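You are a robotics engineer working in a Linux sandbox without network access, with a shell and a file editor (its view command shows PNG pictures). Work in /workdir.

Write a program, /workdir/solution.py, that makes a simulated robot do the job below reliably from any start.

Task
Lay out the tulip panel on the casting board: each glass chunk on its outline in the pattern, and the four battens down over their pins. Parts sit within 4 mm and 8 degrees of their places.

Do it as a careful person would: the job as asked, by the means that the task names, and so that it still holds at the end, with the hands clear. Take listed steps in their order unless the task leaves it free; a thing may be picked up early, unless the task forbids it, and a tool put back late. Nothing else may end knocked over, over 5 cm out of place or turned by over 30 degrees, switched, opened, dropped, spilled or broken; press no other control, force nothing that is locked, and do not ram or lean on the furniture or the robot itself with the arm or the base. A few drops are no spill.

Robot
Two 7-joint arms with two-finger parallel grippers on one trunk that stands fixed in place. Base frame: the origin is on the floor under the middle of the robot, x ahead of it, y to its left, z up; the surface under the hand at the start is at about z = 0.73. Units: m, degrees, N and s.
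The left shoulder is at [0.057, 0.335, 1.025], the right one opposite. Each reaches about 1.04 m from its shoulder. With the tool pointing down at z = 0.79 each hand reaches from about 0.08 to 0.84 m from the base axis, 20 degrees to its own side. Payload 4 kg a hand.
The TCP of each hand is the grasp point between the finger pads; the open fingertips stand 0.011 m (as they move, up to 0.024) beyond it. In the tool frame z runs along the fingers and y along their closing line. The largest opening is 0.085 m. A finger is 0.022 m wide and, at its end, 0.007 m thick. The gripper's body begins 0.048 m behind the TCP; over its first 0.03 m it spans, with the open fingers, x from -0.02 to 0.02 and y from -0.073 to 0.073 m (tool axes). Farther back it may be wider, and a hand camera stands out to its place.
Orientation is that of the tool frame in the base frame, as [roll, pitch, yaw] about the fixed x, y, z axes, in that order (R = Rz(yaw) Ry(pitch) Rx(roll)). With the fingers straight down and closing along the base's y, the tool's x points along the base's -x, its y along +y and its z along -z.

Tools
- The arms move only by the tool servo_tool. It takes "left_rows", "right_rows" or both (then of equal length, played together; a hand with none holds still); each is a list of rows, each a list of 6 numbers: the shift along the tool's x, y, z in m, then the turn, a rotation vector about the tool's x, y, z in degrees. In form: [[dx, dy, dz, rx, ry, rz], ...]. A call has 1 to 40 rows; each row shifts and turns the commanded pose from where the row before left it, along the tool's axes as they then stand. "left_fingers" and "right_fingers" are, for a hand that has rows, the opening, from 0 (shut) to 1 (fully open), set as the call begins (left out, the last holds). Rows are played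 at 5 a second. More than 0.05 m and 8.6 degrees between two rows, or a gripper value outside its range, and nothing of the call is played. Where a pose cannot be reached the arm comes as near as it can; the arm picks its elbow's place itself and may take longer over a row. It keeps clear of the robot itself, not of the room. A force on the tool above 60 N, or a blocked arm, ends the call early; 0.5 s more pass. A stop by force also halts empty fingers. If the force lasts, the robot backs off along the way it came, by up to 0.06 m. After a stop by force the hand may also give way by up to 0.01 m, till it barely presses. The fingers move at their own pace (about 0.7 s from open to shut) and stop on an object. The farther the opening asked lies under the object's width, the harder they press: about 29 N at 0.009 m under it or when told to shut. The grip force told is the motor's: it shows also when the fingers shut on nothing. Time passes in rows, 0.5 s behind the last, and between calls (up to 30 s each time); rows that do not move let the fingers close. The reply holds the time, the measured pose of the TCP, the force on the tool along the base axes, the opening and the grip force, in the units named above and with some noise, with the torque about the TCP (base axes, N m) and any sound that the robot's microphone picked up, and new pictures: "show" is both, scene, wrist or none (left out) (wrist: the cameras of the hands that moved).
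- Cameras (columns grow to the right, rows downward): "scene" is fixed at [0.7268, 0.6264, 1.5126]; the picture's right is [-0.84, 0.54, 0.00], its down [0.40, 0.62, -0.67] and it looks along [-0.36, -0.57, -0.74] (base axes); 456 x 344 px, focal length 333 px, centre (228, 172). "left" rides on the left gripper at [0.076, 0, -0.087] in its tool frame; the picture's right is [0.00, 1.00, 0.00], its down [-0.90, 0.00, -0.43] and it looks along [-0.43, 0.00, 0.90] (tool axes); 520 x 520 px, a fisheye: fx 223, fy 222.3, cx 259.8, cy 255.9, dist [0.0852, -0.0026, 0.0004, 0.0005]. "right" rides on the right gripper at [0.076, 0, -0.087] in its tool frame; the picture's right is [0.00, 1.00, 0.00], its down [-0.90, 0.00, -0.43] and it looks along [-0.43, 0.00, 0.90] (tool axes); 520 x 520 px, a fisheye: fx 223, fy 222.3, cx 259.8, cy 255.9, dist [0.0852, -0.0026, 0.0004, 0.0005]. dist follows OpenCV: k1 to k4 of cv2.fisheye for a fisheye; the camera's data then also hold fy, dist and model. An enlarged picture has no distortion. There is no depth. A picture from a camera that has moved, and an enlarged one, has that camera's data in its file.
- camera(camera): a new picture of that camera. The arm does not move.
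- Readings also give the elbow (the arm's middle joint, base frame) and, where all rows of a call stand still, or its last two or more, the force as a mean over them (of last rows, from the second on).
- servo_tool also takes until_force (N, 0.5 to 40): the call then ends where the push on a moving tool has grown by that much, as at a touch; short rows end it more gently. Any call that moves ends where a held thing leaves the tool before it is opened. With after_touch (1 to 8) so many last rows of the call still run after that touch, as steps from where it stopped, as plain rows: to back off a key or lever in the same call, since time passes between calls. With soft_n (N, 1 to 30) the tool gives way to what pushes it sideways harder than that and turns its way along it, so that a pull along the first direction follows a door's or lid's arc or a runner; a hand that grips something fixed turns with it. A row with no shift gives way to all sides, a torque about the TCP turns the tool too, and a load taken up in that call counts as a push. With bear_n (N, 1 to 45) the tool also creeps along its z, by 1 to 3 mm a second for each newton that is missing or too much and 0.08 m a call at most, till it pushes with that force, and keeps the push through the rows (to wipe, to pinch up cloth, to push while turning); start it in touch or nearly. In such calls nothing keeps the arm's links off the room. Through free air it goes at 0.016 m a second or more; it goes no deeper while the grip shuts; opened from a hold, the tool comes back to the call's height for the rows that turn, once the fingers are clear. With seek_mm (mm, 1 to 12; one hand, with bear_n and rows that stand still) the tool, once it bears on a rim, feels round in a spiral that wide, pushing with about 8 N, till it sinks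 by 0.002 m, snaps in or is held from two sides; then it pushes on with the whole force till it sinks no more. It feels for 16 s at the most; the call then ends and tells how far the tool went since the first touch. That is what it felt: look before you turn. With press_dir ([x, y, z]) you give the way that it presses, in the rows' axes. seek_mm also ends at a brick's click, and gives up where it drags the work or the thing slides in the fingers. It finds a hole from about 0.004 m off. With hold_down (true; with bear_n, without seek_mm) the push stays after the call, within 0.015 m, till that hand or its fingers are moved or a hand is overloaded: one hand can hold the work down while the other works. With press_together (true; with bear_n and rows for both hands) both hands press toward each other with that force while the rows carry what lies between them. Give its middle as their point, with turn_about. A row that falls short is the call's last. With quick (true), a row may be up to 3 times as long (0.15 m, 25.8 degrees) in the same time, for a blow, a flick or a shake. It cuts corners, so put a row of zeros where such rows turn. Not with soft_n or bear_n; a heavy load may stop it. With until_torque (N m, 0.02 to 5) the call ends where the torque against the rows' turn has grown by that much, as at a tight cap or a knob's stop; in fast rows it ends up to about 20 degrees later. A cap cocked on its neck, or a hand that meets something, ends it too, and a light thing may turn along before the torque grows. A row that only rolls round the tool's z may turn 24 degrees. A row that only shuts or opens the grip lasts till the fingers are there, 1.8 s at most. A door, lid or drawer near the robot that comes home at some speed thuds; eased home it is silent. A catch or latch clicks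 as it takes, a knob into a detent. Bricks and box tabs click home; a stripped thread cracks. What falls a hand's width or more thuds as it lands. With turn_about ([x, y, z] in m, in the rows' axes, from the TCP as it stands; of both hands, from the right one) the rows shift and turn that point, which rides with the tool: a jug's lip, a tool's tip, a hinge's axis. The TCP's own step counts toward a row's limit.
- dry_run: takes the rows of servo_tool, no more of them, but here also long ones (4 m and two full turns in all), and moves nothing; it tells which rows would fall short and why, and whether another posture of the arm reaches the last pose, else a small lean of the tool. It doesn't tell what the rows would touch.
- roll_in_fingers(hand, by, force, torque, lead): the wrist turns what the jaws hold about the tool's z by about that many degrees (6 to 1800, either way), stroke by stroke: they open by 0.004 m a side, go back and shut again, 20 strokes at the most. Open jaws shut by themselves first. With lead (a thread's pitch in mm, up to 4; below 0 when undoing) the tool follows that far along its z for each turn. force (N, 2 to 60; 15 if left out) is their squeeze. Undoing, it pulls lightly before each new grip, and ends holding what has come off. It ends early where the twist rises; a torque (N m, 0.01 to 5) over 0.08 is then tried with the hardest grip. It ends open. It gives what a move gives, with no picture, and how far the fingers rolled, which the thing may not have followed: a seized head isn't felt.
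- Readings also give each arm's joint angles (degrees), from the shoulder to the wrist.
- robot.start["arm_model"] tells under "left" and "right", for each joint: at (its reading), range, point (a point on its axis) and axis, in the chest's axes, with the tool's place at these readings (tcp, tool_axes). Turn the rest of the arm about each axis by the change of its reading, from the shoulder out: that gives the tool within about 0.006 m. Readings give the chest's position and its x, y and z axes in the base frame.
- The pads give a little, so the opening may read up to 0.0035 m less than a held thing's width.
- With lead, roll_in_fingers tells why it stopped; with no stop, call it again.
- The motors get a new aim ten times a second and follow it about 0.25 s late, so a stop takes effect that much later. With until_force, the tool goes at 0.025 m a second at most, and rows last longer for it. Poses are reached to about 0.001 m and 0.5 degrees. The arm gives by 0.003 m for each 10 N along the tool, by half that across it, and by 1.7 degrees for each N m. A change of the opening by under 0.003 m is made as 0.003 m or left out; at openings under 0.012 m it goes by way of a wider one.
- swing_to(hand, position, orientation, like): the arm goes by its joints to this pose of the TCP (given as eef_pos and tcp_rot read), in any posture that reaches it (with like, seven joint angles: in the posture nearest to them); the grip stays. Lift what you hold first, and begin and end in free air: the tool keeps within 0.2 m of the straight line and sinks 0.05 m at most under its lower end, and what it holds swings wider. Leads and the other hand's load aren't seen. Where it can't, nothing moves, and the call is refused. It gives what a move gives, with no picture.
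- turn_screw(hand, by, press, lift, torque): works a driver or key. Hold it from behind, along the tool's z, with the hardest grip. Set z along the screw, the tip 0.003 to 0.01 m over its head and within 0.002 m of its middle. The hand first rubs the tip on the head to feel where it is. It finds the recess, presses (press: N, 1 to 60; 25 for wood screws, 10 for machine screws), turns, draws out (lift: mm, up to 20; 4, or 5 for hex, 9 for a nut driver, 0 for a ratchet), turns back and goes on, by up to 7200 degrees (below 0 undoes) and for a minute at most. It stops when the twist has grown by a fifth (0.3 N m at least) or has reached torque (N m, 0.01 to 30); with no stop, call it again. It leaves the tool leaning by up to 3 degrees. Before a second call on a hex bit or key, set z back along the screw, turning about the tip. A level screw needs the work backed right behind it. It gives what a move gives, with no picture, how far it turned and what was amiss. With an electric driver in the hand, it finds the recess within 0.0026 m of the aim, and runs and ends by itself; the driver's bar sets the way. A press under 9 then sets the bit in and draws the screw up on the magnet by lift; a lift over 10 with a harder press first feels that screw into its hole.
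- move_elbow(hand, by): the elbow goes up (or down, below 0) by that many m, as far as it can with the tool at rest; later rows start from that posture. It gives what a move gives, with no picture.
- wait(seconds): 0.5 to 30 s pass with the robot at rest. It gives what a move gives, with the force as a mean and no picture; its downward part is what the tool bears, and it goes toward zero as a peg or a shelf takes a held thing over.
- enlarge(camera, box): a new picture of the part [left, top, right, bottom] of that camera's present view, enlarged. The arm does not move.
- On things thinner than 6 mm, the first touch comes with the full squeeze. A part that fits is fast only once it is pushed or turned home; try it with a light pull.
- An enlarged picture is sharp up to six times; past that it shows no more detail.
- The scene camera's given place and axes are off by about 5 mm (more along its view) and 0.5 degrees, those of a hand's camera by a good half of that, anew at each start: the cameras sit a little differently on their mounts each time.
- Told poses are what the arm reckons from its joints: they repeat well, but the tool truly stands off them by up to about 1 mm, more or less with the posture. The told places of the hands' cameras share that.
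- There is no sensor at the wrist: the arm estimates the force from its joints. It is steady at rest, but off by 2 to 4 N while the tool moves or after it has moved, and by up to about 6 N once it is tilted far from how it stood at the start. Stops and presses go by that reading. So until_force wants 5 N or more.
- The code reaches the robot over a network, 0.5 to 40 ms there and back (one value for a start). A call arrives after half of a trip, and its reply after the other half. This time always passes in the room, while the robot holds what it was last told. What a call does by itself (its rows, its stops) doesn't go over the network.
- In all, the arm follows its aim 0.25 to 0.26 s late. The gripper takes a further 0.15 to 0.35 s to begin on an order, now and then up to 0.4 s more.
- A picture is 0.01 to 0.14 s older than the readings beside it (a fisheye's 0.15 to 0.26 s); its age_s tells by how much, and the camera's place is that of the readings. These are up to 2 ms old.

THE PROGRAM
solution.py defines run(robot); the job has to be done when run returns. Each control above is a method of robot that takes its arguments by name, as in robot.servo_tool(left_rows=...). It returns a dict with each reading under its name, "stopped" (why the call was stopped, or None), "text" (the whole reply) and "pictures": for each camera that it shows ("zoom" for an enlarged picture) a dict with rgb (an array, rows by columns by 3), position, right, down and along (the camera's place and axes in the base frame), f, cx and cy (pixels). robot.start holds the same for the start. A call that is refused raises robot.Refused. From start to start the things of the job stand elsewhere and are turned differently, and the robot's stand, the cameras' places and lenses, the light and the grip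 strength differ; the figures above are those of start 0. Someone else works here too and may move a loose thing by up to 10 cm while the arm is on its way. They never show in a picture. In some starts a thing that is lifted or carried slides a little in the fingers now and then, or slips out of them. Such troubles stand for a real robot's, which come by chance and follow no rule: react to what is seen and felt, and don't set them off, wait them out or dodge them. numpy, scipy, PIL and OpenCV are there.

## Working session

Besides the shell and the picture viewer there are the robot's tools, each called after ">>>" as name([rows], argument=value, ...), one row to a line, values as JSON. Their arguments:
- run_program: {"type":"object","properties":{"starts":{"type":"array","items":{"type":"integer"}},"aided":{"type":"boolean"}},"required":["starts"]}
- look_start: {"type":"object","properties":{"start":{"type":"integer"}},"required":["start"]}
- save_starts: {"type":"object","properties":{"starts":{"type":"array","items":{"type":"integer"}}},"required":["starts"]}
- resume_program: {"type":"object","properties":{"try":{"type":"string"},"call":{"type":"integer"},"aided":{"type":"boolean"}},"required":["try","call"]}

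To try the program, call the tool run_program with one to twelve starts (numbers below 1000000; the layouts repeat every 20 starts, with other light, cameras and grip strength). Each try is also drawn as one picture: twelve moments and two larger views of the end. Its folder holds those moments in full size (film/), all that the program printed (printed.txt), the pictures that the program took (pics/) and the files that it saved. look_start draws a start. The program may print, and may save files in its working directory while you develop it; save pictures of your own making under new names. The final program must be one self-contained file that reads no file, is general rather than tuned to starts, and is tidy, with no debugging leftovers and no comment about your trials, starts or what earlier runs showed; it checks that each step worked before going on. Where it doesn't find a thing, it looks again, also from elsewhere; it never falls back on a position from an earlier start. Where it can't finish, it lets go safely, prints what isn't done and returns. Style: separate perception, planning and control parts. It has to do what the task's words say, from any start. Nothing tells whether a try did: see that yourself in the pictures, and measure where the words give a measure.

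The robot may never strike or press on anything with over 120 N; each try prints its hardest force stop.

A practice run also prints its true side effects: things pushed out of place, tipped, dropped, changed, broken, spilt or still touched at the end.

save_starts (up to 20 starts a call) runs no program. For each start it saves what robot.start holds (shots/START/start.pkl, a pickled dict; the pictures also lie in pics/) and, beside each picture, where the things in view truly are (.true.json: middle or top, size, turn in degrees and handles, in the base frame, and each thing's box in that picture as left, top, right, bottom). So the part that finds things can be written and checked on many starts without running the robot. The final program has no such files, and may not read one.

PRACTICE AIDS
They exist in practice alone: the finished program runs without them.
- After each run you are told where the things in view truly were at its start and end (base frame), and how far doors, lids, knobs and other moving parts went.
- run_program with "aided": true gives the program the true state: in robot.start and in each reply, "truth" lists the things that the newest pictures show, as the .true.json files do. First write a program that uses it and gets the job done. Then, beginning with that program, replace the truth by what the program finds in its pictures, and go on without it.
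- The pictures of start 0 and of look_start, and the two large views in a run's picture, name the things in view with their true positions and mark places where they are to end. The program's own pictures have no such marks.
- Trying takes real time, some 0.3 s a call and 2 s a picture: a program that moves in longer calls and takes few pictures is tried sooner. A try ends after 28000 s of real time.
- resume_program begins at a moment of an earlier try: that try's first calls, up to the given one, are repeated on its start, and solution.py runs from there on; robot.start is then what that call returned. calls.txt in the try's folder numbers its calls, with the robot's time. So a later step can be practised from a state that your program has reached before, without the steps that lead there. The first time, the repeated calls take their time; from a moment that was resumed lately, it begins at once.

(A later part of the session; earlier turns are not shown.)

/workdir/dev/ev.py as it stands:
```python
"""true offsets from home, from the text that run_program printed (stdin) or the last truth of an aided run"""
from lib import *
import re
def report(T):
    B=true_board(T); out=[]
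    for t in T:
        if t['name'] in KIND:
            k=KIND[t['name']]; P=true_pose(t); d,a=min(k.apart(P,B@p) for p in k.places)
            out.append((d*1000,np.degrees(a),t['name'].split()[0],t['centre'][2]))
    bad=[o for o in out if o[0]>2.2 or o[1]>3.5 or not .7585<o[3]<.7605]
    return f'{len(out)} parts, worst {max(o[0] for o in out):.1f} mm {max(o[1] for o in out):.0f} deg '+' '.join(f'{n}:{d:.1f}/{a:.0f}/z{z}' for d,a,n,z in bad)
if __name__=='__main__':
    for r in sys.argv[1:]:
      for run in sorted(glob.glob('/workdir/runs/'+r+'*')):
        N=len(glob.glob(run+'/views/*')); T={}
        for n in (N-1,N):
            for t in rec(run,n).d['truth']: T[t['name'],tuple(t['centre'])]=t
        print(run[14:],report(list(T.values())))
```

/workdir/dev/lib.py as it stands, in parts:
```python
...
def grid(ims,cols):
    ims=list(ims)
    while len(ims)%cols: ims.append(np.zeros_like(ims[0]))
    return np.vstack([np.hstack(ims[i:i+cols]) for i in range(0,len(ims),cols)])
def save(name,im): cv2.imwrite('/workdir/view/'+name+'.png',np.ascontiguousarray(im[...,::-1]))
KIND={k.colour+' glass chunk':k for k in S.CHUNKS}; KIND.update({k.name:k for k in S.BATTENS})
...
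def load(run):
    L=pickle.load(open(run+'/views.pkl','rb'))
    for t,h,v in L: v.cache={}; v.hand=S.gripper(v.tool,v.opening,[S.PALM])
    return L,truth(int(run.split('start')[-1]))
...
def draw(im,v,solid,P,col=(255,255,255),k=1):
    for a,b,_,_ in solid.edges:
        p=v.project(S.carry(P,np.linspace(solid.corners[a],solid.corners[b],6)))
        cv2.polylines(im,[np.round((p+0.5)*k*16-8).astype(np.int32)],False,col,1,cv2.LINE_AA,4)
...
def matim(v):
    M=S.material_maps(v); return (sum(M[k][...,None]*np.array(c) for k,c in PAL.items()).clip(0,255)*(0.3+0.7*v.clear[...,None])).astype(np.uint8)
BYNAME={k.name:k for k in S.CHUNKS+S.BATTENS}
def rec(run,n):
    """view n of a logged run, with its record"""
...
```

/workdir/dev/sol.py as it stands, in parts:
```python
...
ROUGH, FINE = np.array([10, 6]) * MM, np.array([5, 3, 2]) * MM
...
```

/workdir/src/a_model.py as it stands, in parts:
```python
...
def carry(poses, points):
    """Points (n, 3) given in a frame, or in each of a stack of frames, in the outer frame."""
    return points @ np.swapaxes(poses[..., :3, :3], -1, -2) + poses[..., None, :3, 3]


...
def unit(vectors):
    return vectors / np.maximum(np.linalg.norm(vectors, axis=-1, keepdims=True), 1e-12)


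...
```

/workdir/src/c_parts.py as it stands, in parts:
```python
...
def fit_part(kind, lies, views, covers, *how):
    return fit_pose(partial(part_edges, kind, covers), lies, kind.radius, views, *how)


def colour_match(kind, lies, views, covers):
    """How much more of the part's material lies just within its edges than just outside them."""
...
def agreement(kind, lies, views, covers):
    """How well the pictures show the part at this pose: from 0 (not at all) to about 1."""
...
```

>>> run_program(starts=[75,71,72,73,62,66,67,69], aided=true)

```text
start 75: the program ran to its end; ended at 974 s after 353 calls; force stops 0; side effects: none; picture: runs/018_start75/film.png
truly, at the start (base frame, m): casting board middle [0.476, -0.096, 0.747], turned 174.0 degrees; long batten middle [0.483, -0.27, 0.752], turned -180.0 degrees; long batten middle [0.483, -0.37, 0.752], turned -180.0 degrees; short batten middle [0.483, -0.32, 0.752], turned -180.0 degrees; short batten middle [0.504, -0.453, 0.75], turned -8.0 degrees; red glass chunk middle [0.378, 0.278, 0.751], turned 82.0 degrees; pink glass chunk middle [0.608, 0.385, 0.748], turned -132.0 degrees; orange glass chunk middle [0.378, 0.149, 0.751], turned -80.0 degrees; cream glass chunk middle [0.378, 0.213, 0.751], turned -97.0 degrees; green glass chunk middle [0.483, 0.342, 0.751], turned -158.0 degrees; teal glass chunk middle [0.587, 0.284, 0.751], turned 110.0 degrees; yellow glass chunk middle [0.491, 0.207, 0.751], turned -148.0 degrees; blue glass chunk middle [0.588, 0.149, 0.751], turned -99.0 degrees; brown glass chunk middle [0.472, 0.078, 0.741], turned 162.0 degrees; purple glass chunk middle [0.378, 0.342, 0.751], turned 5.0 degrees; felt board middle [0.483, 0.245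, 0.735], turned -90.0 degrees
truly, at the end (base frame, m): casting board middle [0.476, -0.096, 0.747], turned 174.0 degrees; long batten middle [0.466, -0.193, 0.76], turned 174.0 degrees; long batten middle [0.487, 0.0, 0.76], turned 174.0 degrees; short batten middle [0.355, -0.083, 0.76], turned -96.0 degrees; short batten middle [0.598, -0.108, 0.76], turned -96.0 degrees; red glass chunk middle [0.473, -0.14, 0.759], turned 174.0 degrees; pink glass chunk middle [0.516, -0.146, 0.759], turned 173.0 degrees; orange glass chunk middle [0.428, -0.137, 0.759], turned 174.0 degrees; cream glass chunk middle [0.48, -0.057, 0.759], turned 174.0 degrees; green glass chunk middle [0.54, -0.078, 0.759], turned 174.0 degrees; teal glass chunk middle [0.42, -0.071, 0.759], turned 173.0 degrees; yellow glass chunk middle [0.384, -0.146, 0.759], turned -141.0 degrees; blue glass chunk middle [0.557, -0.151, 0.759], turned 175.0 degrees; brown glass chunk middle [0.548, -0.037, 0.759], turned 174.0 degrees; purple glass chunk middle [0.419, -0.024, 0.759], turned 174.0 degrees; batten board middle [0.483, -0.345, 0.735], turned -90.0 degrees
Trouble: a move of the right arm was refused: it found no way there; nothing moved.
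The panel is laid out.

start 71: the program ran to its end; ended at 939 s after 342 calls; force stops 0; side effects: none; picture: runs/018_start71/film.png
truly, at the start (base frame, m): casting board middle [0.356, -0.017, 0.747], turned 95.0 degrees; long batten middle [0.374, -0.224, 0.752], turned -176.0 degrees; long batten middle [0.381, -0.324, 0.752], turned -176.0 degrees; short batten middle [0.378, -0.274, 0.752], turned -176.0 degrees; short batten middle [0.442, -0.412, 0.749], turned 166.0 degrees; red glass chunk middle [0.271, 0.323, 0.751], turned 84.0 degrees; pink glass chunk middle [0.464, 0.401, 0.751], turned -114.0 degrees; orange glass chunk middle [0.276, 0.194, 0.751], turned -78.0 degrees; cream glass chunk middle [0.273, 0.259, 0.751], turned -95.0 degrees; green glass chunk middle [0.373, 0.391, 0.751], turned -156.0 degrees; teal glass chunk middle [0.482, 0.299, 0.751], turned -33.0 degrees; yellow glass chunk middle [0.353, 0.314, 0.751], turned -138.0 degrees; blue glass chunk middle [0.486, 0.202, 0.751], turned -97.0 degrees; brown glass chunk middle [0.37, 0.205, 0.751], turned -27.0 degrees; purple glass chunk middle [0.269, 0.388, 0.751], turned 7.0 degrees; batten board middle [0.379, -0.299, 0.735], turned -86.0 degrees
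truly, at the end (base frame, m): casting board middle [0.356, -0.017, 0.747], turned 95.0 degrees; long batten middle [0.453, -0.009, 0.76], turned 95.0 degrees; long batten middle [0.26, -0.025, 0.76], turned -85.0 degrees; short batten middle [0.346, 0.105, 0.76], turned -175.0 degrees; short batten middle [0.366, -0.138, 0.76], turned -175.0 degrees; red glass chunk middle [0.31, -0.02, 0.759], turned 95.0 degrees; pink glass chunk middle [0.314, -0.064, 0.759], turned 94.0 degrees; orange glass chunk middle [0.307, 0.022, 0.759], turned 95.0 degrees; cream glass chunk middle [0.397, -0.014, 0.759], turned 95.0 degrees; green glass chunk middle [0.385, -0.075, 0.759], turned 95.0 degrees; teal glass chunk middle [0.368, 0.044, 0.759], turned 95.0 degrees; yellow glass chunk middle [0.289, 0.067, 0.759], turned -130.0 degrees; blue glass chunk middle [0.317, -0.108, 0.759], turned 95.0 degrees; brown glass chunk middle [0.429, -0.074, 0.759], turned 95.0 degrees; purple glass chunk middle [0.413, 0.053, 0.759], turned 95.0 degrees; batten board middle [0.379, -0.299, 0.735], turned -86.0 degrees
The panel is laid out.

start 72: the program ran to its end; ended at 1046 s after 369 calls; force stops 0; side effects: none; picture: runs/018_start72/film.png
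truly, at the start (base frame, m): casting board middle [0.434, -0.071, 0.747], turned -164.0 degrees; long batten middle [0.43, -0.269, 0.752], turned -179.0 degrees; long batten middle [0.431, -0.369, 0.752], turned -179.0 degrees; short batten middle [0.43, -0.319, 0.752], turned -179.0 degrees; short batten middle [0.505, -0.473, 0.74], turned -171.0 degrees; red glass chunk middle [0.315, 0.283, 0.751], turned 80.0 degrees; pink glass chunk middle [0.514, 0.354, 0.751], turned 119.0 degrees; orange glass chunk middle [0.325, 0.149, 0.751], turned 13.0 degrees; cream glass chunk middle [0.312, 0.219, 0.751], turned -99.0 degrees; green glass chunk middle [0.427, 0.362, 0.751], turned 179.0 degrees; teal glass chunk middle [0.5, 0.235, 0.751], turned 36.0 degrees; yellow glass chunk middle [0.419, 0.248, 0.751], turned -80.0 degrees; blue glass chunk middle [0.52, 0.147, 0.751], turned -101.0 degrees; brown glass chunk middle [0.415, 0.151, 0.751], turned -176.0 degrees; purple glass chunk middle [0.316, 0.387, 0.751], turned -55.0 degrees; felt board middle [0.419, 0.247, 0.735], turned -92.0 degrees
truly, at the end (base frame, m): casting board middle [0.434, -0.071, 0.747], turned -164.0 degrees; long batten middle [0.462, -0.164, 0.76], turned -164.0 degrees; long batten middle [0.408, 0.022, 0.76], turned -164.0 degrees; short batten middle [0.317, -0.106, 0.76], turned 106.0 degrees; short batten middle [0.552, -0.037, 0.76], turned -73.0 degrees; red glass chunk middle [0.446, -0.115, 0.759], turned -164.0 degrees; pink glass chunk middle [0.49, -0.102, 0.759], turned -164.0 degrees; orange glass chunk middle [0.405, -0.126, 0.759], turned -163.0 degrees; cream glass chunk middle [0.423, -0.031, 0.759], turned -163.0 degrees; green glass chunk middle [0.486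, -0.03, 0.759], turned -164.0 degrees; teal glass chunk middle [0.372, -0.071, 0.759], turned -163.0 degrees; yellow glass chunk middle [0.367, -0.154, 0.759], turned -74.0 degrees; blue glass chunk middle [0.53, -0.091, 0.759], turned -164.0 degrees; brown glass chunk middle [0.479, 0.012, 0.759], turned -163.0 degrees; purple glass chunk middle [0.355, -0.03, 0.759], turned -163.0 degrees; batten board middle [0.431, -0.344, 0.735], turned -89.0 degrees
Trouble: the cream chunk slipped out of the fingers.
The panel is laid out.

start 73: the program ran to its end; ended at 1119 s after 395 calls; force stops 0; side effects: none; picture: runs/018_start73/film.png
truly, at the start (base frame, m): casting board middle [0.554, -0.124, 0.747], turned 8.0 degrees; long batten middle [0.541, -0.309, 0.752], turned 178.0 degrees; long batten middle [0.538, -0.409, 0.752], turned 178.0 degrees; short batten middle [0.539, -0.359, 0.752], turned 178.0 degrees; short batten middle [0.616, -0.51, 0.74], turned -171.0 degrees; red glass chunk middle [0.452, 0.224, 0.751], turned -2.0 degrees; pink glass chunk middle [0.697, 0.3, 0.749], turned 125.0 degrees; orange glass chunk middle [0.412, 0.094, 0.751], turned 177.0 degrees; cream glass chunk middle [0.46, 0.154, 0.751], turned -91.0 degrees; green glass chunk middle [0.575, 0.321, 0.751], turned -8.0 degrees; teal glass chunk middle [0.638, 0.195, 0.751], turned -35.0 degrees; yellow glass chunk middle [0.522, 0.203, 0.751], turned 83.0 degrees; blue glass chunk middle [0.554, 0.045, 0.741], turned 102.0 degrees; brown glass chunk middle [0.533, 0.099, 0.751], turned -174.0 degrees; purple glass chunk middle [0.363, 0.292, 0.746], turned 77.0 degrees; felt board middle [0.533, 0.195, 0.735], turned -90.0 degrees
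truly, at the end (base frame, m): casting board middle [0.554, -0.124, 0.747], turned 8.0 degrees; long batten middle [0.568, -0.22, 0.76], turned -172.0 degrees; long batten middle [0.541, -0.028, 0.76], turned -172.0 degrees; short batten middle [0.675, -0.106, 0.76], turned 98.0 degrees; short batten middle [0.434, -0.141, 0.76], turned -82.0 degrees; red glass chunk middle [0.549, -0.079, 0.759], turned 8.0 degrees; pink glass chunk middle [0.504, -0.085, 0.759], turned 8.0 degrees; orange glass chunk middle [0.59, -0.073, 0.759], turned 8.0 degrees; cream glass chunk middle [0.56, -0.164, 0.759], turned 8.0 degrees; green glass chunk middle [0.496, -0.157, 0.759], turned 8.0 degrees; teal glass chunk middle [0.614, -0.133, 0.759], turned 8.0 degrees; yellow glass chunk middle [0.634, -0.052, 0.759], turned 98.0 degrees; blue glass chunk middle [0.462, -0.089, 0.759], turned 8.0 degrees; brown glass chunk middle [0.5, -0.199, 0.759], turned 8.0 degrees; purple glass chunk middle [0.628, -0.176, 0.759], turned 8.0 degrees; batten board middle [0.538, -0.384, 0.735], turned -92.0 degrees
Trouble: a move of the left arm was refused: it found no way there; nothing moved.
The panel is laid out.

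start 62: the program ran to its end; ended at 1165 s after 405 calls; force stops 0; side effects: none; picture: runs/018_start62/film.png
truly, at the start (base frame, m): casting board middle [0.494, -0.063, 0.747], turned -84.0 degrees; long batten middle [0.514, -0.271, 0.752], turned -179.0 degrees; long batten middle [0.516, -0.371, 0.752], turned -179.0 degrees; short batten middle [0.515, -0.321, 0.752], turned -179.0 degrees; short batten middle [0.539, -0.456, 0.75], turned -162.0 degrees; red glass chunk middle [0.356, 0.282, 0.751], turned 83.0 degrees; pink glass chunk middle [0.59, 0.385, 0.751], turned 75.0 degrees; orange glass chunk middle [0.376, 0.148, 0.751], turned 111.0 degrees; cream glass chunk middle [0.357, 0.218, 0.751], turned -96.0 degrees; green glass chunk middle [0.445, 0.345, 0.751], turned -82.0 degrees; teal glass chunk middle [0.556, 0.272, 0.751], turned 132.0 degrees; yellow glass chunk middle [0.47, 0.207, 0.751], turned 178.0 degrees; blue glass chunk middle [0.554, 0.146, 0.751], turned -163.0 degrees; brown glass chunk middle [0.463, 0.155, 0.751], turned -173.0 degrees; purple glass chunk middle [0.361, 0.382, 0.751], turned -79.0 degrees; felt board middle [0.462, 0.251, 0.735], turned -89.0 degrees
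truly, at the end (base frame, m): casting board middle [0.494, -0.063, 0.747], turned -84.0 degrees; long batten middle [0.59, -0.051, 0.76], turned -83.0 degrees; long batten middle [0.397, -0.073, 0.76], turned -83.0 degrees; short batten middle [0.48, 0.059, 0.76], turned 6.0 degrees; short batten middle [0.508, -0.184, 0.76], turned -174.0 degrees; red glass chunk middle [0.539, -0.058, 0.759], turned -84.0 degrees; pink glass chunk middle [0.534, -0.014, 0.759], turned -84.0 degrees; orange glass chunk middle [0.544, -0.102, 0.759], turned -84.0 degrees; cream glass chunk middle [0.454, -0.067, 0.759], turned -83.0 degrees; green glass chunk middle [0.463, -0.004, 0.759], turned -84.0 degrees; teal glass chunk middle [0.483, -0.123, 0.759], turned -83.0 degrees; yellow glass chunk middle [0.563, -0.144, 0.759], turned -173.0 degrees; blue glass chunk middle [0.529, 0.028, 0.759], turned -83.0 degrees; brown glass chunk middle [0.42, -0.007, 0.759], turned -84.0 degrees; purple glass chunk middle [0.439, -0.135, 0.759], turned -84.0 degrees; batten board middle [0.515, -0.346, 0.735], turned -89.0 degrees
Trouble: the blue chunk slipped out of the fingers.
Trouble: the purple chunk slipped out of the fingers.
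The panel is laid out.

start 66: the program ran to its end; ended at 902 s after 327 calls; force stops 0; side effects: none; picture: runs/018_start66/film.png
truly, at the start (base frame, m): casting board middle [0.49, -0.016, 0.747], turned -91.0 degrees; long batten middle [0.49, -0.209, 0.752], turned -180.0 degrees; long batten middle [0.521, -0.318, 0.752], turned -3.0 degrees; short batten middle [0.49, -0.259, 0.752], turned -180.0 degrees; short batten middle [0.442, -0.412, 0.742], turned 179.0 degrees; red glass chunk middle [0.378, 0.328, 0.751], turned 82.0 degrees; pink glass chunk middle [0.575, 0.415, 0.751], turned -173.0 degrees; orange glass chunk middle [0.378, 0.199, 0.751], turned -80.0 degrees; cream glass chunk middle [0.416, 0.249, 0.751], turned -86.0 degrees; green glass chunk middle [0.473, 0.403, 0.751], turned 35.0 degrees; teal glass chunk middle [0.575, 0.263, 0.751], turned -89.0 degrees; yellow glass chunk middle [0.494, 0.271, 0.751], turned 139.0 degrees; blue glass chunk middle [0.602, 0.177, 0.751], turned 73.0 degrees; brown glass chunk middle [0.483, 0.199, 0.751], turned -174.0 degrees; purple glass chunk middle [0.342, 0.444, 0.746], turned -28.0 degrees; felt board middle [0.483, 0.295, 0.735], turned -90.0 degrees
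truly, at the end (base frame, m): casting board middle [0.49, -0.016, 0.747], turned -91.0 degrees; long batten middle [0.587, -0.018, 0.76], turned -91.0 degrees; long batten middle [0.393, -0.014, 0.76], turned 89.0 degrees; short batten middle [0.493, 0.105, 0.76], turned 179.0 degrees; short batten middle [0.488, -0.138, 0.76], turned 179.0 degrees; red glass chunk middle [0.536, -0.017, 0.759], turned -92.0 degrees; pink glass chunk middle [0.536, 0.026, 0.759], turned -91.0 degrees; orange glass chunk middle [0.534, -0.062, 0.759], turned -91.0 degrees; cream glass chunk middle [0.45, -0.015, 0.759], turned -91.0 degrees; green glass chunk middle [0.467, 0.046, 0.759], turned -91.0 degrees; teal glass chunk middle [0.471, -0.074, 0.759], turned -91.0 degrees; yellow glass chunk middle [0.548, -0.105, 0.759], turned 134.0 degrees; blue glass chunk middle [0.537, 0.07, 0.759], turned -91.0 degrees; brown glass chunk middle [0.424, 0.049, 0.759], turned -91.0 degrees; purple glass chunk middle [0.425, -0.08, 0.759], turned -91.0 degrees; felt board middle [0.483, 0.295, 0.735], turned -90.0 degrees
The panel is laid out.

start 67: the program ran to its end; ended at 890 s after 318 calls; force stops 0; side effects: none; picture: runs/018_start67/film.png
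truly, at the start (base frame, m): casting board middle [0.535, -0.162, 0.747], turned -91.0 degrees; long batten middle [0.584, -0.361, 0.752], turned 180.0 degrees; long batten middle [0.583, -0.461, 0.752], turned 180.0 degrees; short batten middle [0.583, -0.411, 0.752], turned 180.0 degrees; short batten middle [0.583, -0.511, 0.752], turned 180.0 degrees; red glass chunk middle [0.43, 0.123, 0.751], turned -122.0 degrees; pink glass chunk middle [0.643, 0.262, 0.751], turned 34.0 degrees; orange glass chunk middle [0.445, 0.031, 0.751], turned 15.0 degrees; cream glass chunk middle [0.537, 0.175, 0.751], turned 88.0 degrees; green glass chunk middle [0.547, 0.263, 0.751], turned -24.0 degrees; teal glass chunk middle [0.645, 0.164, 0.751], turned 60.0 degrees; yellow glass chunk middle [0.537, 0.117, 0.751], turned 83.0 degrees; blue glass chunk middle [0.627, 0.032, 0.751], turned -45.0 degrees; brown glass chunk middle [0.533, 0.049, 0.751], turned -174.0 degrees; purple glass chunk middle [0.364, 0.257, 0.748], turned -68.0 degrees; felt board middle [0.533, 0.145, 0.735], turned -90.0 degrees
truly, at the end (base frame, m): casting board middle [0.535, -0.162, 0.747], turned -91.0 degrees; long batten middle [0.632, -0.163, 0.76], turned -91.0 degrees; long batten middle [0.438, -0.162, 0.76], turned -90.0 degrees; short batten middle [0.534, -0.284, 0.76], turned 179.0 degrees; short batten middle [0.536, -0.04, 0.76], turned 179.0 degrees; red glass chunk middle [0.58, -0.162, 0.759], turned -90.0 degrees; pink glass chunk middle [0.58, -0.119, 0.759], turned -91.0 degrees; orange glass chunk middle [0.58, -0.208, 0.759], turned -91.0 degrees; cream glass chunk middle [0.494, -0.162, 0.759], turned -90.0 degrees; green glass chunk middle [0.51, -0.101, 0.759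], turned -91.0 degrees; teal glass chunk middle [0.517, -0.222, 0.759], turned -91.0 degrees; yellow glass chunk middle [0.593, -0.251, 0.759], turned 89.0 degrees; blue glass chunk middle [0.581, -0.076, 0.759], turned -90.0 degrees; brown glass chunk middle [0.469, -0.096, 0.759], turned -90.0 degrees; purple glass chunk middle [0.471, -0.226, 0.759], turned -91.0 degrees; batten board middle [0.583, -0.436, 0.735], turned -90.0 degrees
The panel is laid out.

start 69: the program ran to its end; ended at 928 s after 340 calls; force stops 0; side effects: none; picture: runs/018_start69/film.png
truly, at the start (base frame, m): casting board middle [0.449, -0.067, 0.747], turned -92.0 degrees; long batten middle [0.39, -0.26, 0.752], turned 4.0 degrees; long batten middle [0.488, -0.366, 0.752], turned -4.0 degrees; short batten middle [0.409, -0.319, 0.752], turned 180.0 degrees; short batten middle [0.408, -0.419, 0.752], turned 180.0 degrees; red glass chunk middle [0.31, 0.277, 0.751], turned 121.0 degrees; pink glass chunk middle [0.604, 0.377, 0.748], turned -92.0 degrees; orange glass chunk middle [0.335, 0.15, 0.751], turned -78.0 degrees; cream glass chunk middle [0.437, 0.279, 0.751], turned 94.0 degrees; green glass chunk middle [0.492, 0.354, 0.751], turned 35.0 degrees; teal glass chunk middle [0.541, 0.255, 0.751], turned -33.0 degrees; yellow glass chunk middle [0.457, 0.224, 0.751], turned 79.0 degrees; blue glass chunk middle [0.51, 0.156, 0.751], turned 177.0 degrees; brown glass chunk middle [0.412, 0.176, 0.751], turned -92.0 degrees; purple glass chunk middle [0.314, 0.357, 0.751], turned -19.0 degrees; felt board middle [0.436, 0.25, 0.735], turned -88.0 degrees
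truly, at the end (base frame, m): casting board middle [0.449, -0.067, 0.747], turned -92.0 degrees; long batten middle [0.546, -0.069, 0.76], turned 88.0 degrees; long batten middle [0.352, -0.063, 0.76], turned 88.0 degrees; short batten middle [0.445, -0.189, 0.76], turned 178.0 degrees; short batten middle [0.453, 0.054, 0.76], turned 178.0 degrees; red glass chunk middle [0.494, -0.068, 0.759], turned -91.0 degrees; pink glass chunk middle [0.495, -0.024, 0.759], turned -92.0 degrees; orange glass chunk middle [0.492, -0.112, 0.759], turned -92.0 degrees; cream glass chunk middle [0.408, -0.066, 0.759], turned -92.0 degrees; green glass chunk middle [0.428, -0.006, 0.759], turned -91.0 degrees; teal glass chunk middle [0.429, -0.126, 0.759], turned -92.0 degrees; yellow glass chunk middle [0.508, -0.156, 0.759], turned 88.0 degrees; blue glass chunk middle [0.499, 0.018, 0.759], turned -92.0 degrees; brown glass chunk middle [0.385, 0.0, 0.759], turned -92.0 degrees; purple glass chunk middle [0.383, -0.13, 0.759], turned -92.0 degrees; batten board middle [0.409, -0.344, 0.735], turned -90.0 degrees
Trouble: the left hand did not get hold of the blue chunk.
The panel is laid out.
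```

```bash
cd /workdir; dev/odd.sh $(ls runs | grep ^018) | cut -c1-190; cd dev; python ev.py 018
```

```text
== 018_start62
r 16 c5 FOUND board v2 [492. -60. 748.] y-85.00 err[-2. 3.] 
r 43 c15 find brown chunk v5,6,7 0.36 at[ 549 -294 758] t12/0 err[ 82.5 -449.9 7.1] y-6 MISSING  
r 96 c32 find pink chunk v12,13,14 0.48 at[595 383 751] t0/0 err[ 1.1 -0.5 -0. ] y-1  
r 148 c41 TROUBLE travel the blue chunk slipped out of the fingers <blue chunk>
r 160 c47 LAY blue chunk 2 
r 620 c220 STOP ['travel'] stopped in row 1 (left hand): the held thing left the tool; the commanded pose is now the measured one <purple chunk>
r 620 c220 TROUBLE travel the purple chunk slipped out of the fingers 
r 633 c226 find purple chunk v78,79,80 0.49 at[364 406 750] t89/90 err[0.3 0.2 0. ] y-1 moved [-0.6 49.1 -1.4] 
r 633 c226 LAY purple chunk 2 
r 678 c238 hand_over 
r 796 c277 slide v96 [-0. 0. 0.] 0.17 <short batten>
r 802 c278 lowered [1.5 0.4 4.7] [-0. -0. 0.2] F [-0.7 -1.9 2. ] True 
r 813 c284 find short batten v97,98 0.41 at[ 445 -178 760] t0/40 err[ -2. 3.5 -12. ] y-3 home 62.5 3.0 moved [-63.6 6.1 -5. ] 
r 823 c288 find short batten v99,100 0.25 at[ 446 -179 760] t0/40 err[ -0.8 2.2 -12. ] y-4 MISSING  
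r 834 c292 find short batten v99,100,101,102 0.70 at[ 447 -180 775] t39/40 err[-0. 0.6 2.9] y-0 home 61.5 38.7 moved [ 2.5 -2.7 14.9] 
r 834 c292 LAY short batten 2 
r 846 c296 find short batten v103,104 0.34 at[ 448 -178 760] t3/40 err[ 0.6 2.7 -12. ] y-4 MISSING  
r 858 c300 find short batten v103,104,105,106 0.25 at[ 446 -178 760] t0/40 err[ -1.4 2.5 -12. ] y-4 MISSING  
r 858 c300 search 
r 882 c307 revise purple chunk v107,108,109 0.64 at[ 437 -139 759] t0/0 err[-1.3 1.7 -0. ] y1 home 1.4 1.0 moved [-0.9 2.6 0. ] 
r 882 c307 find short batten v107,108,109 0.63 at[ 447 -180 774] t34/40 err[0. 1.4 2. ] y-0 home 61.5 33.9 moved [-0.1 0.7 -0.9] 
r 894 c311 find short batten v110,111 0.31 at[ 448 -179 760] t2/40 err[ 1.3 2.5 -12. ] y-4 MISSING  
r 911 c315 find short batten v110,111,112,113 0.70 at[ 447 -180 775] t37/40 err[0.1 0.5 3.1] y-0 home 61.7 37.3 moved [ 0.1 -0.4 1.1] 
r 911 c315 revise purple chunk v110,111,112,113 0.80 at[ 438 -143 759] t0/0 err[-0.3 -1.6 -0. ] y0 home 2.0 0.1 moved [ 0.9 -2.7 0. ] 
r 925 c317 NOT still there v114 0.80 
r 935 c321 find short batten v115,116 0.33 at[ 448 -177 760] t3/40 err[ 1.1 3.7 -12. ] y-3 MISSING  
r 948 c325 find short batten v115,116,117,118 0.68 at[ 447 -180 775] t39/40 err[0. 0.9 2.9] y-0 home 61.5 38.8  
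r 974 c332 lowered [0.7 0.3 2.7] [-0. 0.2 -0. ] F [-1.4 -3.7 12.6] False 
r1140 c396 revise pink chunk v140,141 0.74 at[529 -15 759] t0/0 err[-1.1 -1. 0. ] y0 home 1.3 0.3 moved [-0.8 -1.5 0. ] <long batten>
r1165 c405 FINAL lon 1.0 0.2 lon 0.9 0.0 sho 0.4 0.1 sho 0.5 0.1 blu 1.2 0.0 pin 1.0 0.6 ora 0.9 0.7 red 0.7 0.3 yel 0.5 0.1 cre 0.7 0.0 gre 0.4 0.1 tea 0.7 0.5 bro 1.5 0.3 pur 1.3 0.1 
swings 1 real  1678
== 018_start66
r 312 c109 find yellow chunk v39,40 0.41 at[495 272 748] t123/0 err[ 0.7 1.2 -3.1] y-0 moved [ 0.3 1.4 -3.1] <yellow chunk>
r 323 c113 revise cream chunk v39,40,41,42 0.44 at[420 249 751] t0/0 err[ 0.2 -0.3 0. ] y0  
r 536 c187 find teal chunk v63,64,65,66 0.45 at[470 -71 759] t0/0 err[-0.3 -0.5 0. ] y0 home 0.6 0.2  <teal chunk>
r 706 c251 slide v90 [-0. 0. 0.] 0.35 <short batten>
r 754 c270 lowered [ 0.8 0.5 15.8] [ 0.2 -0.1 0. ] F [ 1.1 -1. 0.6] True 
r 758 c271 STOP ['seek'] stopped in row 1 (right hand): it sank and bears again, or is held from two sides; the commanded pose is now the measured one 
r 758 c271 sought [ -2. -0.9 -16.2] 1, 1.0247] chest axes: [[1.0, 0.0, 0.0], [0.0, 1.0, 0.0], [0.0, 0.0, 1.0]] stopped in row 1 (right hand): it sank  
r 769 c277 revise brown chunk v97,98 0.33 at[424 53 759] t0/0 err[0.1 0.1 0. ] y-0 MISSING  
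r 769 c277 find brown chunk v97,98 0.43 at[424 82 759] t0/0 err[-0.1 29.3 0. ] y-0 home 28.0 0.1 moved [ 0.9 28.5 0. ] 
r 769 c277 LAY brown chunk 2 
r 860 c311 lowered [ 0.9 -0.3 15.5] [-0.1 -0.2 0.1] F [ 0.1 -3.1 1.2] True <long batten>
r 863 c312 STOP ['seek'] stopped in row 1 (right hand): it sank and bears again, or is held from two sides; the commanded pose is now the measured one 
r 863 c312 sought [ -1.2 -0.5 -15.8] 1, 1.0247] chest axes: [[1.0, 0.0, 0.0], [0.0, 1.0, 0.0], [0.0, 0.0, 1.0]] stopped in row 1 (right hand): it sank 
r 874 c318 revise purple chunk v111,112 0.39 at[422 -85 759] t0/0 err[-1.8 0.9 -0. ] y1 home 1.1 1.3  
r 893 c326 revise brown chunk v113,114,115,116 0.45 at[423 53 759] t0/0 err[-0.4 0.3 0. ] y-0 home 1.5 0.1  
r 902 c327 FINAL lon 0.4 0.2 lon 0.6 0.4 sho 0.2 0.1 sho 0.8 0.2 blu 0.3 0.1 pin 1.2 0.1 ora 0.8 0.3 red 0.6 1.0 yel 0.7 0.1 cre 0.6 0.2 gre 0.6 0.2 tea 0.5 0.1 bro 1.5 0.1 pur 1.5 0.8 
swings 2 real  1420
== 018_start67
r 80 c30 find orange chunk v12,13,14 0.57 at[446 27 741] t0/0 err[ -0.5 -0.7 -10. ] y1  
r 846 c302 slide v102 [-1.5 0. 0. ] 0.97 <long batten>
r 864 c309 revise purple chunk v103,104 0.41 at[ 469 -231 759] t0/0 err[-0.9 0.7 -0. ] y1 home 1.4 0.4  
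r 890 c318 FINAL lon 0.5 0.1 lon 0.6 0.2 sho 0.6 0.0 sho 0.4 0.0 blu 0.5 0.2 pin 0.5 0.4 ora 0.7 0.3 red 0.8 0.2 yel 0.9 1.0 cre 1.3 0.2 gre 1.6 0.3 tea 1.5 0.3 bro 0.9 0.1 pur 1.1 0.5 
swings 0 real  1360
== 018_start69
r 77 c30 find yellow chunk v12,13,14 0.40 at[456 224 751] t0/0 err[-0.9 -0.4 0. ] y-1  
r 77 c30 find teal chunk v12,13,14 0.43 at[536 255 751] t0/0 err[-1.3 -1.3 0. ] y0  
r 124 c37 STOP ['take'] stopped in row 15 (left hand): the force on the tool changed by as much as was asked; the commanded pose now lies on the row's <blue chunk>
r 126 c38 TROUBLE take the left hand did not get hold of the blue chunk 
r 136 c44 revise blue chunk v18,19,20 -0.00 at[509 150 751] t0/0 err[-34.9 -39.4 0. ] y10 MISSING  
r 136 c44 revise yellow chunk v18,19,20 0.43 at[457 224 751] t0/0 err[-0.5 -0.3 0. ] y-0  
r 136 c44 revise teal chunk v18,19,20 0.42 at[537 255 751] t0/0 err[-0.7 -1.5 0. ] y-0  
r 136 c44 LAY blue chunk 2 
r 366 c128 find yellow chunk v47,48 0.32 at[458 226 748] t123/0 err[ 0.8 1.7 -3.1] y73 MISSING  <yellow chunk>
r 376 c132 find yellow chunk v47,48,49,50 0.45 at[456 224 751] t0/0 err[-0.8 0. 0. ] y-1  
r 580 c206 NOT still there v75 0.33 <brown chunk>
r 800 c290 revise brown chunk v103,104 0.44 at[384 4 759] t0/0 err[-0.2 -0.2 0. ] y-0 home 0.9 0.5  <short batten>
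r 845 c308 revise red chunk v109,110 0.60 at[489 -67 759] t0/0 err[-0.8 0.5 0. ] y-1 home 0.4 0.0 moved [ 1.7 -0. 0. ] <long batten>
r 873 c319 board NOT unmoved v114 
r 903 c331 revise purple chunk v117,118 0.38 at[ 380 -136 759] t0/0 err[-2. 0.5 0. ] y2 home 1.2 1.5  
r 918 c339 revise short batten v119,120,121,122 1.11 at[ 445 -190 760] t0/0 err[-0.5 -0.5 0. ] y-0 home 0.7 0.1 moved [-1.5 0.6 0. ] 
r 928 c340 FINAL lon 0.5 0.0 lon 0.5 0.2 sho 0.7 0.1 sho 1.1 0.1 blu 2.1 0.2 pin 0.9 0.2 ora 0.7 0.6 red 1.2 0.7 yel 1.0 0.0 cre 0.8 0.9 gre 1.7 0.1 tea 1.3 0.3 bro 1.0 0.4 pur 1.7 1.1 
swings 0 real  1423
== 018_start71
r 336 c117 find yellow chunk v39,40 0.36 at[354 314 751] t0/0 err[ 1.4 -0.1 0. ] y0 MISSING  <yellow chunk>
r 382 c135 find yellow chunk v45,46 0.36 at[289 66 759] t0/0 err[-0.3 -0.8 0. ] y-1 MISSING  
r 534 c191 lowered [ 0. -0.5 3.9] [-0.3 0.1 0.4] F [-0.3 1.5 4.9] True <teal chunk>
r 565 c203 NOT still there v69 0.34 <brown chunk>
r 606 c220 find brown chunk v73,74 0.77 at[429 -80 759] t0/0 err[-0.5 -2.2 -0. ] y-0 home 1.5 0.1 moved [ 0.1 1.9 -0.1] 
r 901 c329 LAY brown chunk 2 
r 940 c342 FINAL lon 0.6 0.2 lon 0.8 0.3 sho 0.4 0.0 sho 0.7 0.0 blu 1.1 0.5 pin 1.4 0.5 ora 1.5 0.4 red 1.3 0.2 yel 0.5 1.0 cre 0.8 0.1 gre 2.0 0.2 tea 1.6 0.7 bro 2.5 0.1 pur 0.9 0.4 
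swings 5 real  1405
== 018_start72
r 90 c31 find cream chunk v12,13,14 0.45 at[317 219 751] t0/0 err[ 1. -0.1 0. ] y0  
r 151 c49 find blue chunk v19,20 0.55 at[530 -94 759] t0/0 err[-1.9 0.9 0. ] y0 home 2.2 0.2 moved [-2.2 1.1 -0.1] <blue chunk>
r 315 c109 find red chunk v39,40 0.49 at[ 445 -111 759] t0/0 err[ 0.2 -0.2 0. ] y0 home 0.6 0.1  <red chunk>
r 416 c142 STOP ['travel'] stopped in row 4 (left hand): the held thing left the tool; the commanded pose is now the measured one <cream chunk>
r 416 c142 TROUBLE travel the cream chunk slipped out of the fingers 
r 436 c148 LAY cream chunk 2 
r 595 c203 revise yellow chunk v71,72 0.41 at[ 366 -153 759] t0/0 err[-0.6 1.1 0. ] y-3 home 1.0 3.4 moved [0.2 1.6 0. ] <teal chunk>
r 708 c247 revise yellow chunk v85,86,87,88 0.71 at[ 366 -154 759] t0/0 err[-0.7 -0. 0. ] y0 home 0.1 0.1 moved [-0.1 -0.9 0. ] <purple chunk>
r 767 c270 LAY purple chunk 2 
r 836 c293 hand_over <short batten>
r 950 c334 revise red chunk v115,116 0.42 at[ 446 -111 759] t0/0 err[0.7 0.1 0. ] y-0 home 0.5 0.3  <long batten>
r 996 c352 revise cream chunk v121,122 0.53 at[425 -35 762] t8/0 err[ 0.9 -0.9 3.4] y-1 home 3.4 7.5 moved [ 0.7 -0.9 3.2] 
r 996 c352 LAY cream chunk 3 
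r1008 c356 revise teal chunk v123,124 0.43 at[376 -70 759] t0/0 err[ 0. -0.3 0. ] y-1 home 1.2 0.2  
r1008 c356 LAY purple chunk 3 
r1038 c368 revise teal chunk v127,128,129,130 0.44 at[376 -70 759] t0/0 err[ 0.5 -0.6 -0. ] y0 home 1.0 0.7  
r1046 c369 FINAL lon 0.3 0.0 lon 0.9 0.0 sho 0.2 0.0 sho 0.5 0.3 blu 0.7 0.3 pin 0.4 0.0 ora 1.1 0.2 red 0.7 0.2 yel 0.8 0.7 cre 1.1 0.4 gre 0.8 0.0 tea 1.0 0.7 bro 0.3 0.5 pur 2.0 0.7 
swings 0 real  1540
== 018_start73
r 92 c31 find blue chunk v12,13,14 0.47 at[551 44 741] t0/0 err[0.5 0.8 0. ] y0  
r 92 c31 find orange chunk v12,13,14 0.44 at[411 98 751] t0/0 err[-0.1 0.3 0. ] y-1  
r 92 c31 find red chunk v12,13,14 0.43 at[451 220 751] t0/0 err[-0.7 -0.2 0. ] y-0  
r 92 c31 find yellow chunk v12,13,14 0.49 at[522 203 751] t0/0 err[-0.2 0.4 0. ] y-3  
r 92 c31 find cream chunk v12,13,14 0.41 at[464 155 751] t0/0 err[ 0.3 0.4 -0. ] y-1  
r 92 c31 find teal chunk v12,13,14 0.37 at[633 197 751] t0/0 err[-1.5 0.2 0. ] y0 MISSING  
r 92 c31 SEEK teal chunk 1 
r 92 c31 search 
r 345 c119 revise yellow chunk v46,47 0.58 at[521 203 755] t13/0 err[-1.4 0.5 3.6] y-3 moved [-1.2 0.1 3.6] <red chunk>
r 530 c188 revise blue chunk v68,69 0.21 at[461 -84 759] t0/0 err[0.9 0.7 0. ] y1 MISSING  <green chunk>
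r 530 c188 find blue chunk v68,69 0.33 at[473 -74 759] t0/0 err[15.5 16.8 -0. ] y89 MISSING  
r 530 c188 SEEK blue chunk 2 
r 542 c192 LAY teal chunk 2 
r 755 c266 revise yellow chunk v92,93,94,95 0.77 at[634 -52 759] t0/0 err[0.1 0.2 0. ] y1 home 1.4 0.5 moved [0.2 0.4 0. ] <purple chunk>
r 862 c302 hand_over <short batten>
r 888 c313 TROUBLE _swing_towards a move of the left arm was refused: it found no way there; nothing moved 
r 888 c313 put_aside 
r 918 c324 LAY short batten 2 
r 977 c348 revise brown chunk v118,119 0.73 at[ 496 -200 759] t0/0 err[-0.2 -0. 0. ] y-0 home 0.5 0.0 moved [ 0.3 -1.7 0. ] 
r1033 c361 slide v123 [-0. 0. 0.] 0.35 <long batten>
r1093 c386 revise cream chunk v130,131 0.42 at[ 560 -160 759] t0/0 err[0.9 0.4 0. ] y1 home 1.2 1.0  
r1119 c395 FINAL lon 0.9 0.1 lon 0.3 0.1 sho 0.2 0.6 sho 0.5 0.3 blu 1.0 0.2 pin 0.8 0.3 ora 1.1 0.3 red 1.2 0.0 yel 1.1 0.1 cre 1.0 0.4 gre 1.1 0.3 tea 0.7 0.7 bro 0.8 0.1 pur 0.9 0.1 
swings 5 real  1578
== 018_start75
r 17 c5 FOUND board v1 [472. -96. 748.] y175.00 err[-4. 0.] 
r 26 c7 FOUND board v2 [476. -92. 748.] y175.00 err[0. 4.] 
r 34 c9 FOUND board v3 [480. -96. 748.] y175.00 err[4. 0.] 
r 43 c11 FOUND board v4 [ 476. -100. 748.] y175.00 err[ 0. -4.] 
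r 555 c197 hand_over <brown chunk>
r 585 c208 TROUBLE _swing_towards a move of the right arm was refused: it found no way there; nothing moved 
r 585 c208 put_aside 
r 615 c218 revise green chunk v72,73,74 0.79 at[534 -80 759] t0/0 err[-0.5 0.2 -0. ] y-0 home 2.0 0.1 moved [0.6 1.9 0. ] 
r 615 c218 revise brown chunk v72,73,74 0.79 at[376 149 751] t0/0 err[-0. -0.5 -0. ] y-0 moved [ 1.2 1. -1.1] 
r 615 c218 LAY brown chunk 2 
r 667 c237 revise green chunk v79,80 0.84 at[534 -81 759] t0/0 err[-0.4 -0.7 -0. ] y-1 home 0.3 0.3 moved [-0.1 -1.8 0. ] 
r 878 c319 slide v110 [-0. 0. 0.] 0.43 <long batten>
r 974 c353 FINAL lon 1.0 0.0 lon 0.7 0.1 sho 0.7 0.3 sho 0.7 0.1 blu 1.0 0.4 pin 0.6 0.8 ora 0.3 0.9 red 1.4 0.4 yel 1.2 0.1 cre 1.5 0.3 gre 0.9 0.4 tea 0.7 0.0 bro 0.5 0.2 pur 1.6 0.1 
swings 3 real  1501
018_start62 14 parts, worst 2.0 mm 1 deg 
018_start66 14 parts, worst 1.3 mm 1 deg 
018_start67 14 parts, worst 2.3 mm 1 deg green:2.3/0/z0.759
018_start69 14 parts, worst 2.4 mm 1 deg yellow:2.4/0/z0.759
018_start71 14 parts, worst 2.2 mm 1 deg brown:2.2/0/z0.759
018_start72 14 parts, worst 2.4 mm 1 deg purple:2.4/1/z0.759
018_start73 14 parts, worst 2.0 mm 0 deg 
018_start75 14 parts, worst 2.3 mm 1 deg purple:2.3/0/z0.759
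```

```bash
cd /workdir; grep -n "" runs/018_start62/log.txt | awk '/c26[0-9]|c27[0-9]|c28[0-4]/' | cut -c1-200; cat > dev/t4.py <<'E'
from lib import *
ims=[]
for n in (95,96,97,100):
    v=rec('018_start62',n); im=v.rgb.copy()
    for s,P in v.load: draw(im,v,s,P)
    ims.append(cv2.resize(im,(520,520)))
    print(n,v.d['stack'],v.d['width'],[ (t['centre'],t['yaw'],t['tilt']) for t in v.d['truth'] if t['name']=='short batten'], v.load and v.load[0][1][:3,3])
save('a',grid(ims,2))
E
cd dev; python t4.py
```

```text
113: 1185 r 769 c266   board r v89,90,91,92 [493.1 -62.9 748.3] y-83.47 err[-0.9  0.1]
114: 1188 r 769 c266 LAY short batten 1
115: 1205 r 781 c270   find short batten v93,94 1.01 at[ 514 -321  752] t0/0 err[-0.7  0.1  0. ] y0 
116: 1207 r 781 c270   move r lean0 spare7.0 tip[ 0  0 -4] > r lean0 spare2.2 tip[ 0  0 -4]
117: 1221 r 793 c274   took w-0.1 [-0.7  0.4 -1.3] [-1.5 -1.5  2.3]
118: 1229 r 796 c277   slide v96 [-0.  0.  0.] 0.17
119: 1241 r 802 c278   lowered [1.5 0.4 4.7] [-0.  -0.   0.2] F [-0.7 -1.9  2. ] True
120: 1257 r 813 c284   board r v97,98 [493.1 -62.8 748.3] y-83.40 err[-0.9  0.2]
121: 1260 r 813 c284   find short batten v97,98 0.41 at[ 445 -178  760] t0/40 err[ -2.    3.5 -12. ] y-3 home 62.5 3.0 moved [-63.6   6.1  -5. ]
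95 ['attend_to', 'pick'] 0.0343 [([0.515, -0.321, 0.752], -179.0, 0), ([0.539, -0.456, 0.75], -162.0, 13)] []
96 ['attend_to', 'put_home'] 0.0199 [([0.452, -0.189, 0.8], -174.0, 0), ([0.539, -0.456, 0.75], -162.0, 13)] [ 0.51 -0.18  0.8 ]
97 ['attend_to', 'study', 'measure'] 0.0852 [([0.447, -0.181, 0.772], -167.0, 40), ([0.539, -0.456, 0.75], -162.0, 13)] []
100 ['attend_to', 'study', 'measure'] 0.0852 [([0.447, -0.181, 0.772], -167.0, 40), ([0.539, -0.456, 0.75], -162.0, 13)] []
```

View /workdir/view/a.png

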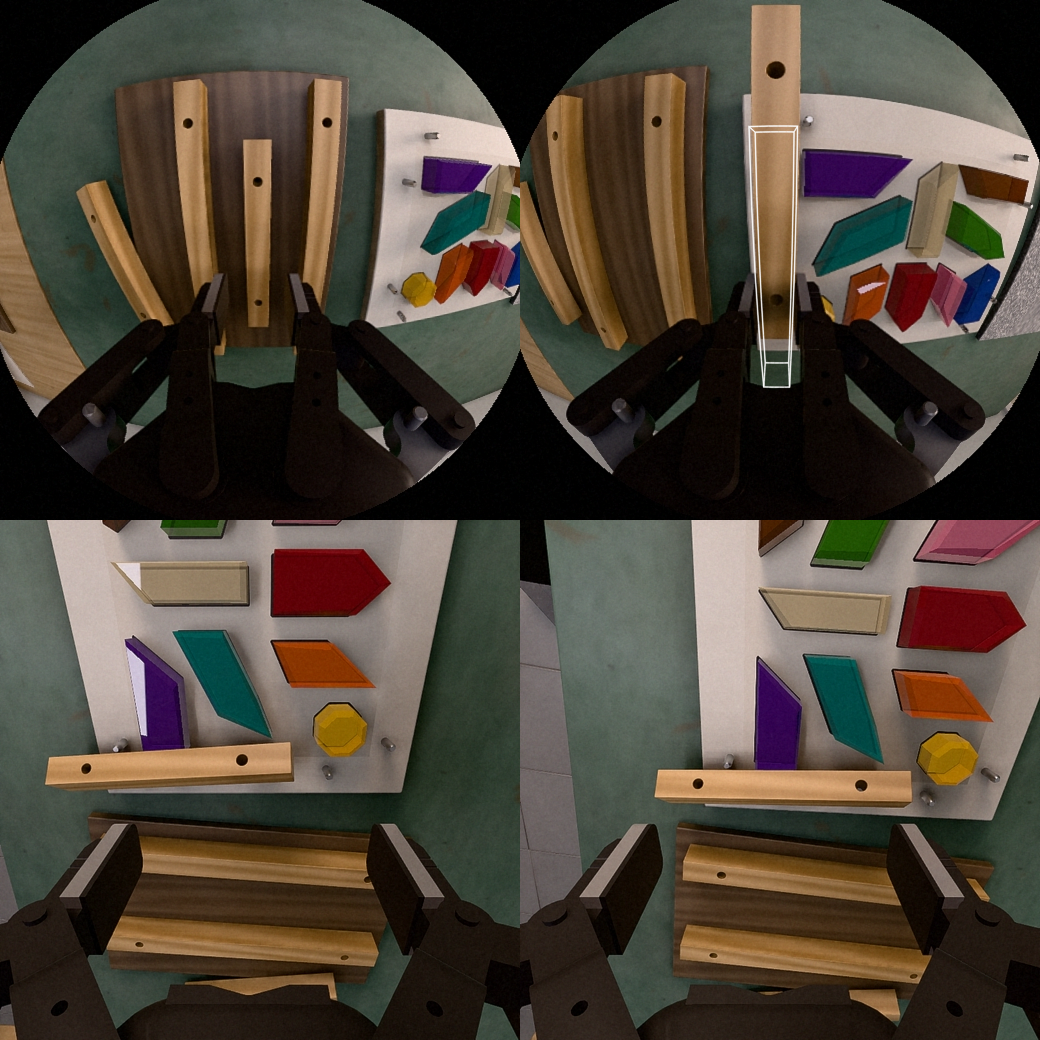

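```bash
cd /workdir/dev; cat > t_hand.py <<'E'
from lib import *
from multiprocessing import Pool
import os
cv2.setNumThreads(1)
def bbmid(k,P):
    o=k.solid.outline; mid=(o.min(0)+o.max(0))/2; return S.carry(P,np.array([[*mid,0]]))[0]
def items():
    out=[]
    for run in sorted(glob.glob('/workdir/runs/01[78]*')):
        for f in sorted(glob.glob(run+'/views/*')):
            d=pickle.load(open(f,'rb'))
            if d['load'] and d['stack'][-1]=='put_home': out.append((run,int(f[-7:-4])))
    return out
def one(it):
    v=rec(*it); k=BYNAME[v.d['load'][0]]; P=v.load[0][1]; tool=v.d['tool']
    ts=[t for t in v.d['truth'] if KIND.get(t['name']) is k]
    along=S.unit(np.cross(tool[:3,1],S.UP))
    t=min(ts,key=lambda t:np.linalg.norm(bbmid(k,P)-t['centre'])) if ts else None
    e=(np.array(t['centre'])-bbmid(k,P)) if t else np.full(3,np.nan)
    axes=np.column_stack([along,np.cross(S.UP,along),S.UP])
    res=[]
    for fr in ([1,0,1,0,0,0],[1,0,1,0,1,0]):
        F=S.fit_part(k,P,[v],(),np.r_[S.FINE[0],S.FINE],np.array(fr),axes)
        res+=[((F-P)[:3,3]@along)*1000,(F-P)[2,3]*1000,S.agreement(k,F,[v],())]
    return it,k.name,e@along*1000,e[2]*1000,S.agreement(k,P,[v],()),S.colour_match(k,P,[v],()),*res
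if __name__=='__main__':
    I=items(); pickle.dump(I,open('hand_items.pkl','wb'))
    R=Pool(6).map(one,I); pickle.dump(R,open('hand_res.pkl','wb'))
    for name in BYNAME:
        A=np.array([r[2:] for r in R if r[1]==name]); ok=~np.isnan(A[:,0])
        print(name[:8],len(A),ok.sum(),'true rms %.1f'%np.sqrt(np.nanmedian(A[:,0]**2)),'ag0',np.percentile(A[:,2],[0,25,50]),'cm',np.percentile(A[:,3],[0,50]),'| err',np.nanpercentile(abs(A[:,4]-A[:,0]),[50,100]).round(1),'ag',np.percentile(A[:,6],[0,25,50]),'| err',np.nanpercentile(abs(A[:,7]-A[:,0]),[50,100]).round(1),'ag',np.percentile(A[:,9],[0,25,50]))
E
nproc; python t_hand.py
```

```text
2
blue chu 11 11 true rms 0.2 ag0 [0.37 0.41 0.47] cm [0.54 0.74] | err [1.3 3.6] ag [0.39 0.48 0.52] | err [1.3 3.4] ag [0.34 0.46 0.52]
pink chu 11 11 true rms 0.6 ag0 [0.33 0.5  0.61] cm [0.66 0.78] | err [1.1 3.3] ag [0.42 0.58 0.68] | err [1.2 8. ] ag [0.4  0.61 0.72]
orange c 11 11 true rms 0.3 ag0 [0.52 0.55 0.61] cm [0.49 0.64] | err [1.6 2.5] ag [0.53 0.61 0.65] | err [1.6 2.6] ag [0.52 0.62 0.66]
red chun 11 11 true rms 0.3 ag0 [0.21 0.33 0.49] cm [0.5  0.73] | err [2.4 5.9] ag [0.42 0.46 0.57] | err [3.6 6. ] ag [0.41 0.47 0.58]
yellow c 11 11 true rms 0.7 ag0 [0.24 0.35 0.43] cm [0.62 0.7 ] | err [3.7 5.5] ag [0.5  0.59 0.65] | err [3.9 5.2] ag [0.54 0.62 0.65]
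cream ch 11 11 true rms 0.3 ag0 [0.19 0.36 0.47] cm [0.39 0.53] | err [1.1 2. ] ag [0.19 0.35 0.43] | err [1.  2.4] ag [0.2  0.36 0.52]
green ch 11 11 true rms 0.4 ag0 [0.41 0.43 0.46] cm [0.55 0.68] | err [1.2 8.5] ag [0.35 0.4  0.46] | err [1.6 6.6] ag [0.41 0.44 0.54]
teal chu 11 11 true rms 0.5 ag0 [0.23 0.34 0.53] cm [0.47 0.56] | err [ 1.5 13.5] ag [0.41 0.44 0.55] | err [ 1.8 13.4] ag [0.42 0.49 0.56]
brown ch 11 11 true rms 0.4 ag0 [0.37 0.46 0.57] cm [0.33 0.45] | err [0.4 1.9] ag [0.39 0.42 0.58] | err [0.7 1.6] ag [0.37 0.43 0.63]
purple c 11 11 true rms 0.4 ag0 [0.35 0.49 0.59] cm [0.55 0.78] | err [0.8 3.4] ag [0.43 0.51 0.63] | err [0.6 4.5] ag [0.49 0.53 0.64]
short ba 23 23 true rms 0.6 ag0 [0.18 0.7  0.87] cm [0.28 0.72] | err [ 0.4 55.7] ag [0.17 0.7  0.88] | err [ 0.3 55.7] ag [0.17 0.7  0.86]
long bat 22 22 true rms 0.5 ag0 [0.4  0.49 0.72] cm [0.25 0.74] | err [0.5 1.4] ag [0.35 0.52 0.81] | err [0.5 1.3] ag [0.35 0.54 0.8 ]
```

```bash
cd /workdir/dev; cat > t4.py <<'E'
from lib import *
R=pickle.load(open('hand_res.pkl','rb')); ims=[]
for name in list(BYNAME)[:10]:
    r=[r for r in R if r[1]==name]; r=max(r,key=lambda r:abs(r[6]-r[2]))
    v=rec(*r[0]); im=cv2.resize(v.rgb,None,fx=2,fy=2,interpolation=cv2.INTER_CUBIC); m=cv2.resize(matim(v),None,fx=2,fy=2)
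    for s,P in v.load: draw(m,v,s,P,k=2)
    ims.append(np.hstack([im[400:720,410:630],m[400:720,410:630]]))
save('a',grid(ims,4)[:,:])
E
python t4.py
```

```text
(no output)
```

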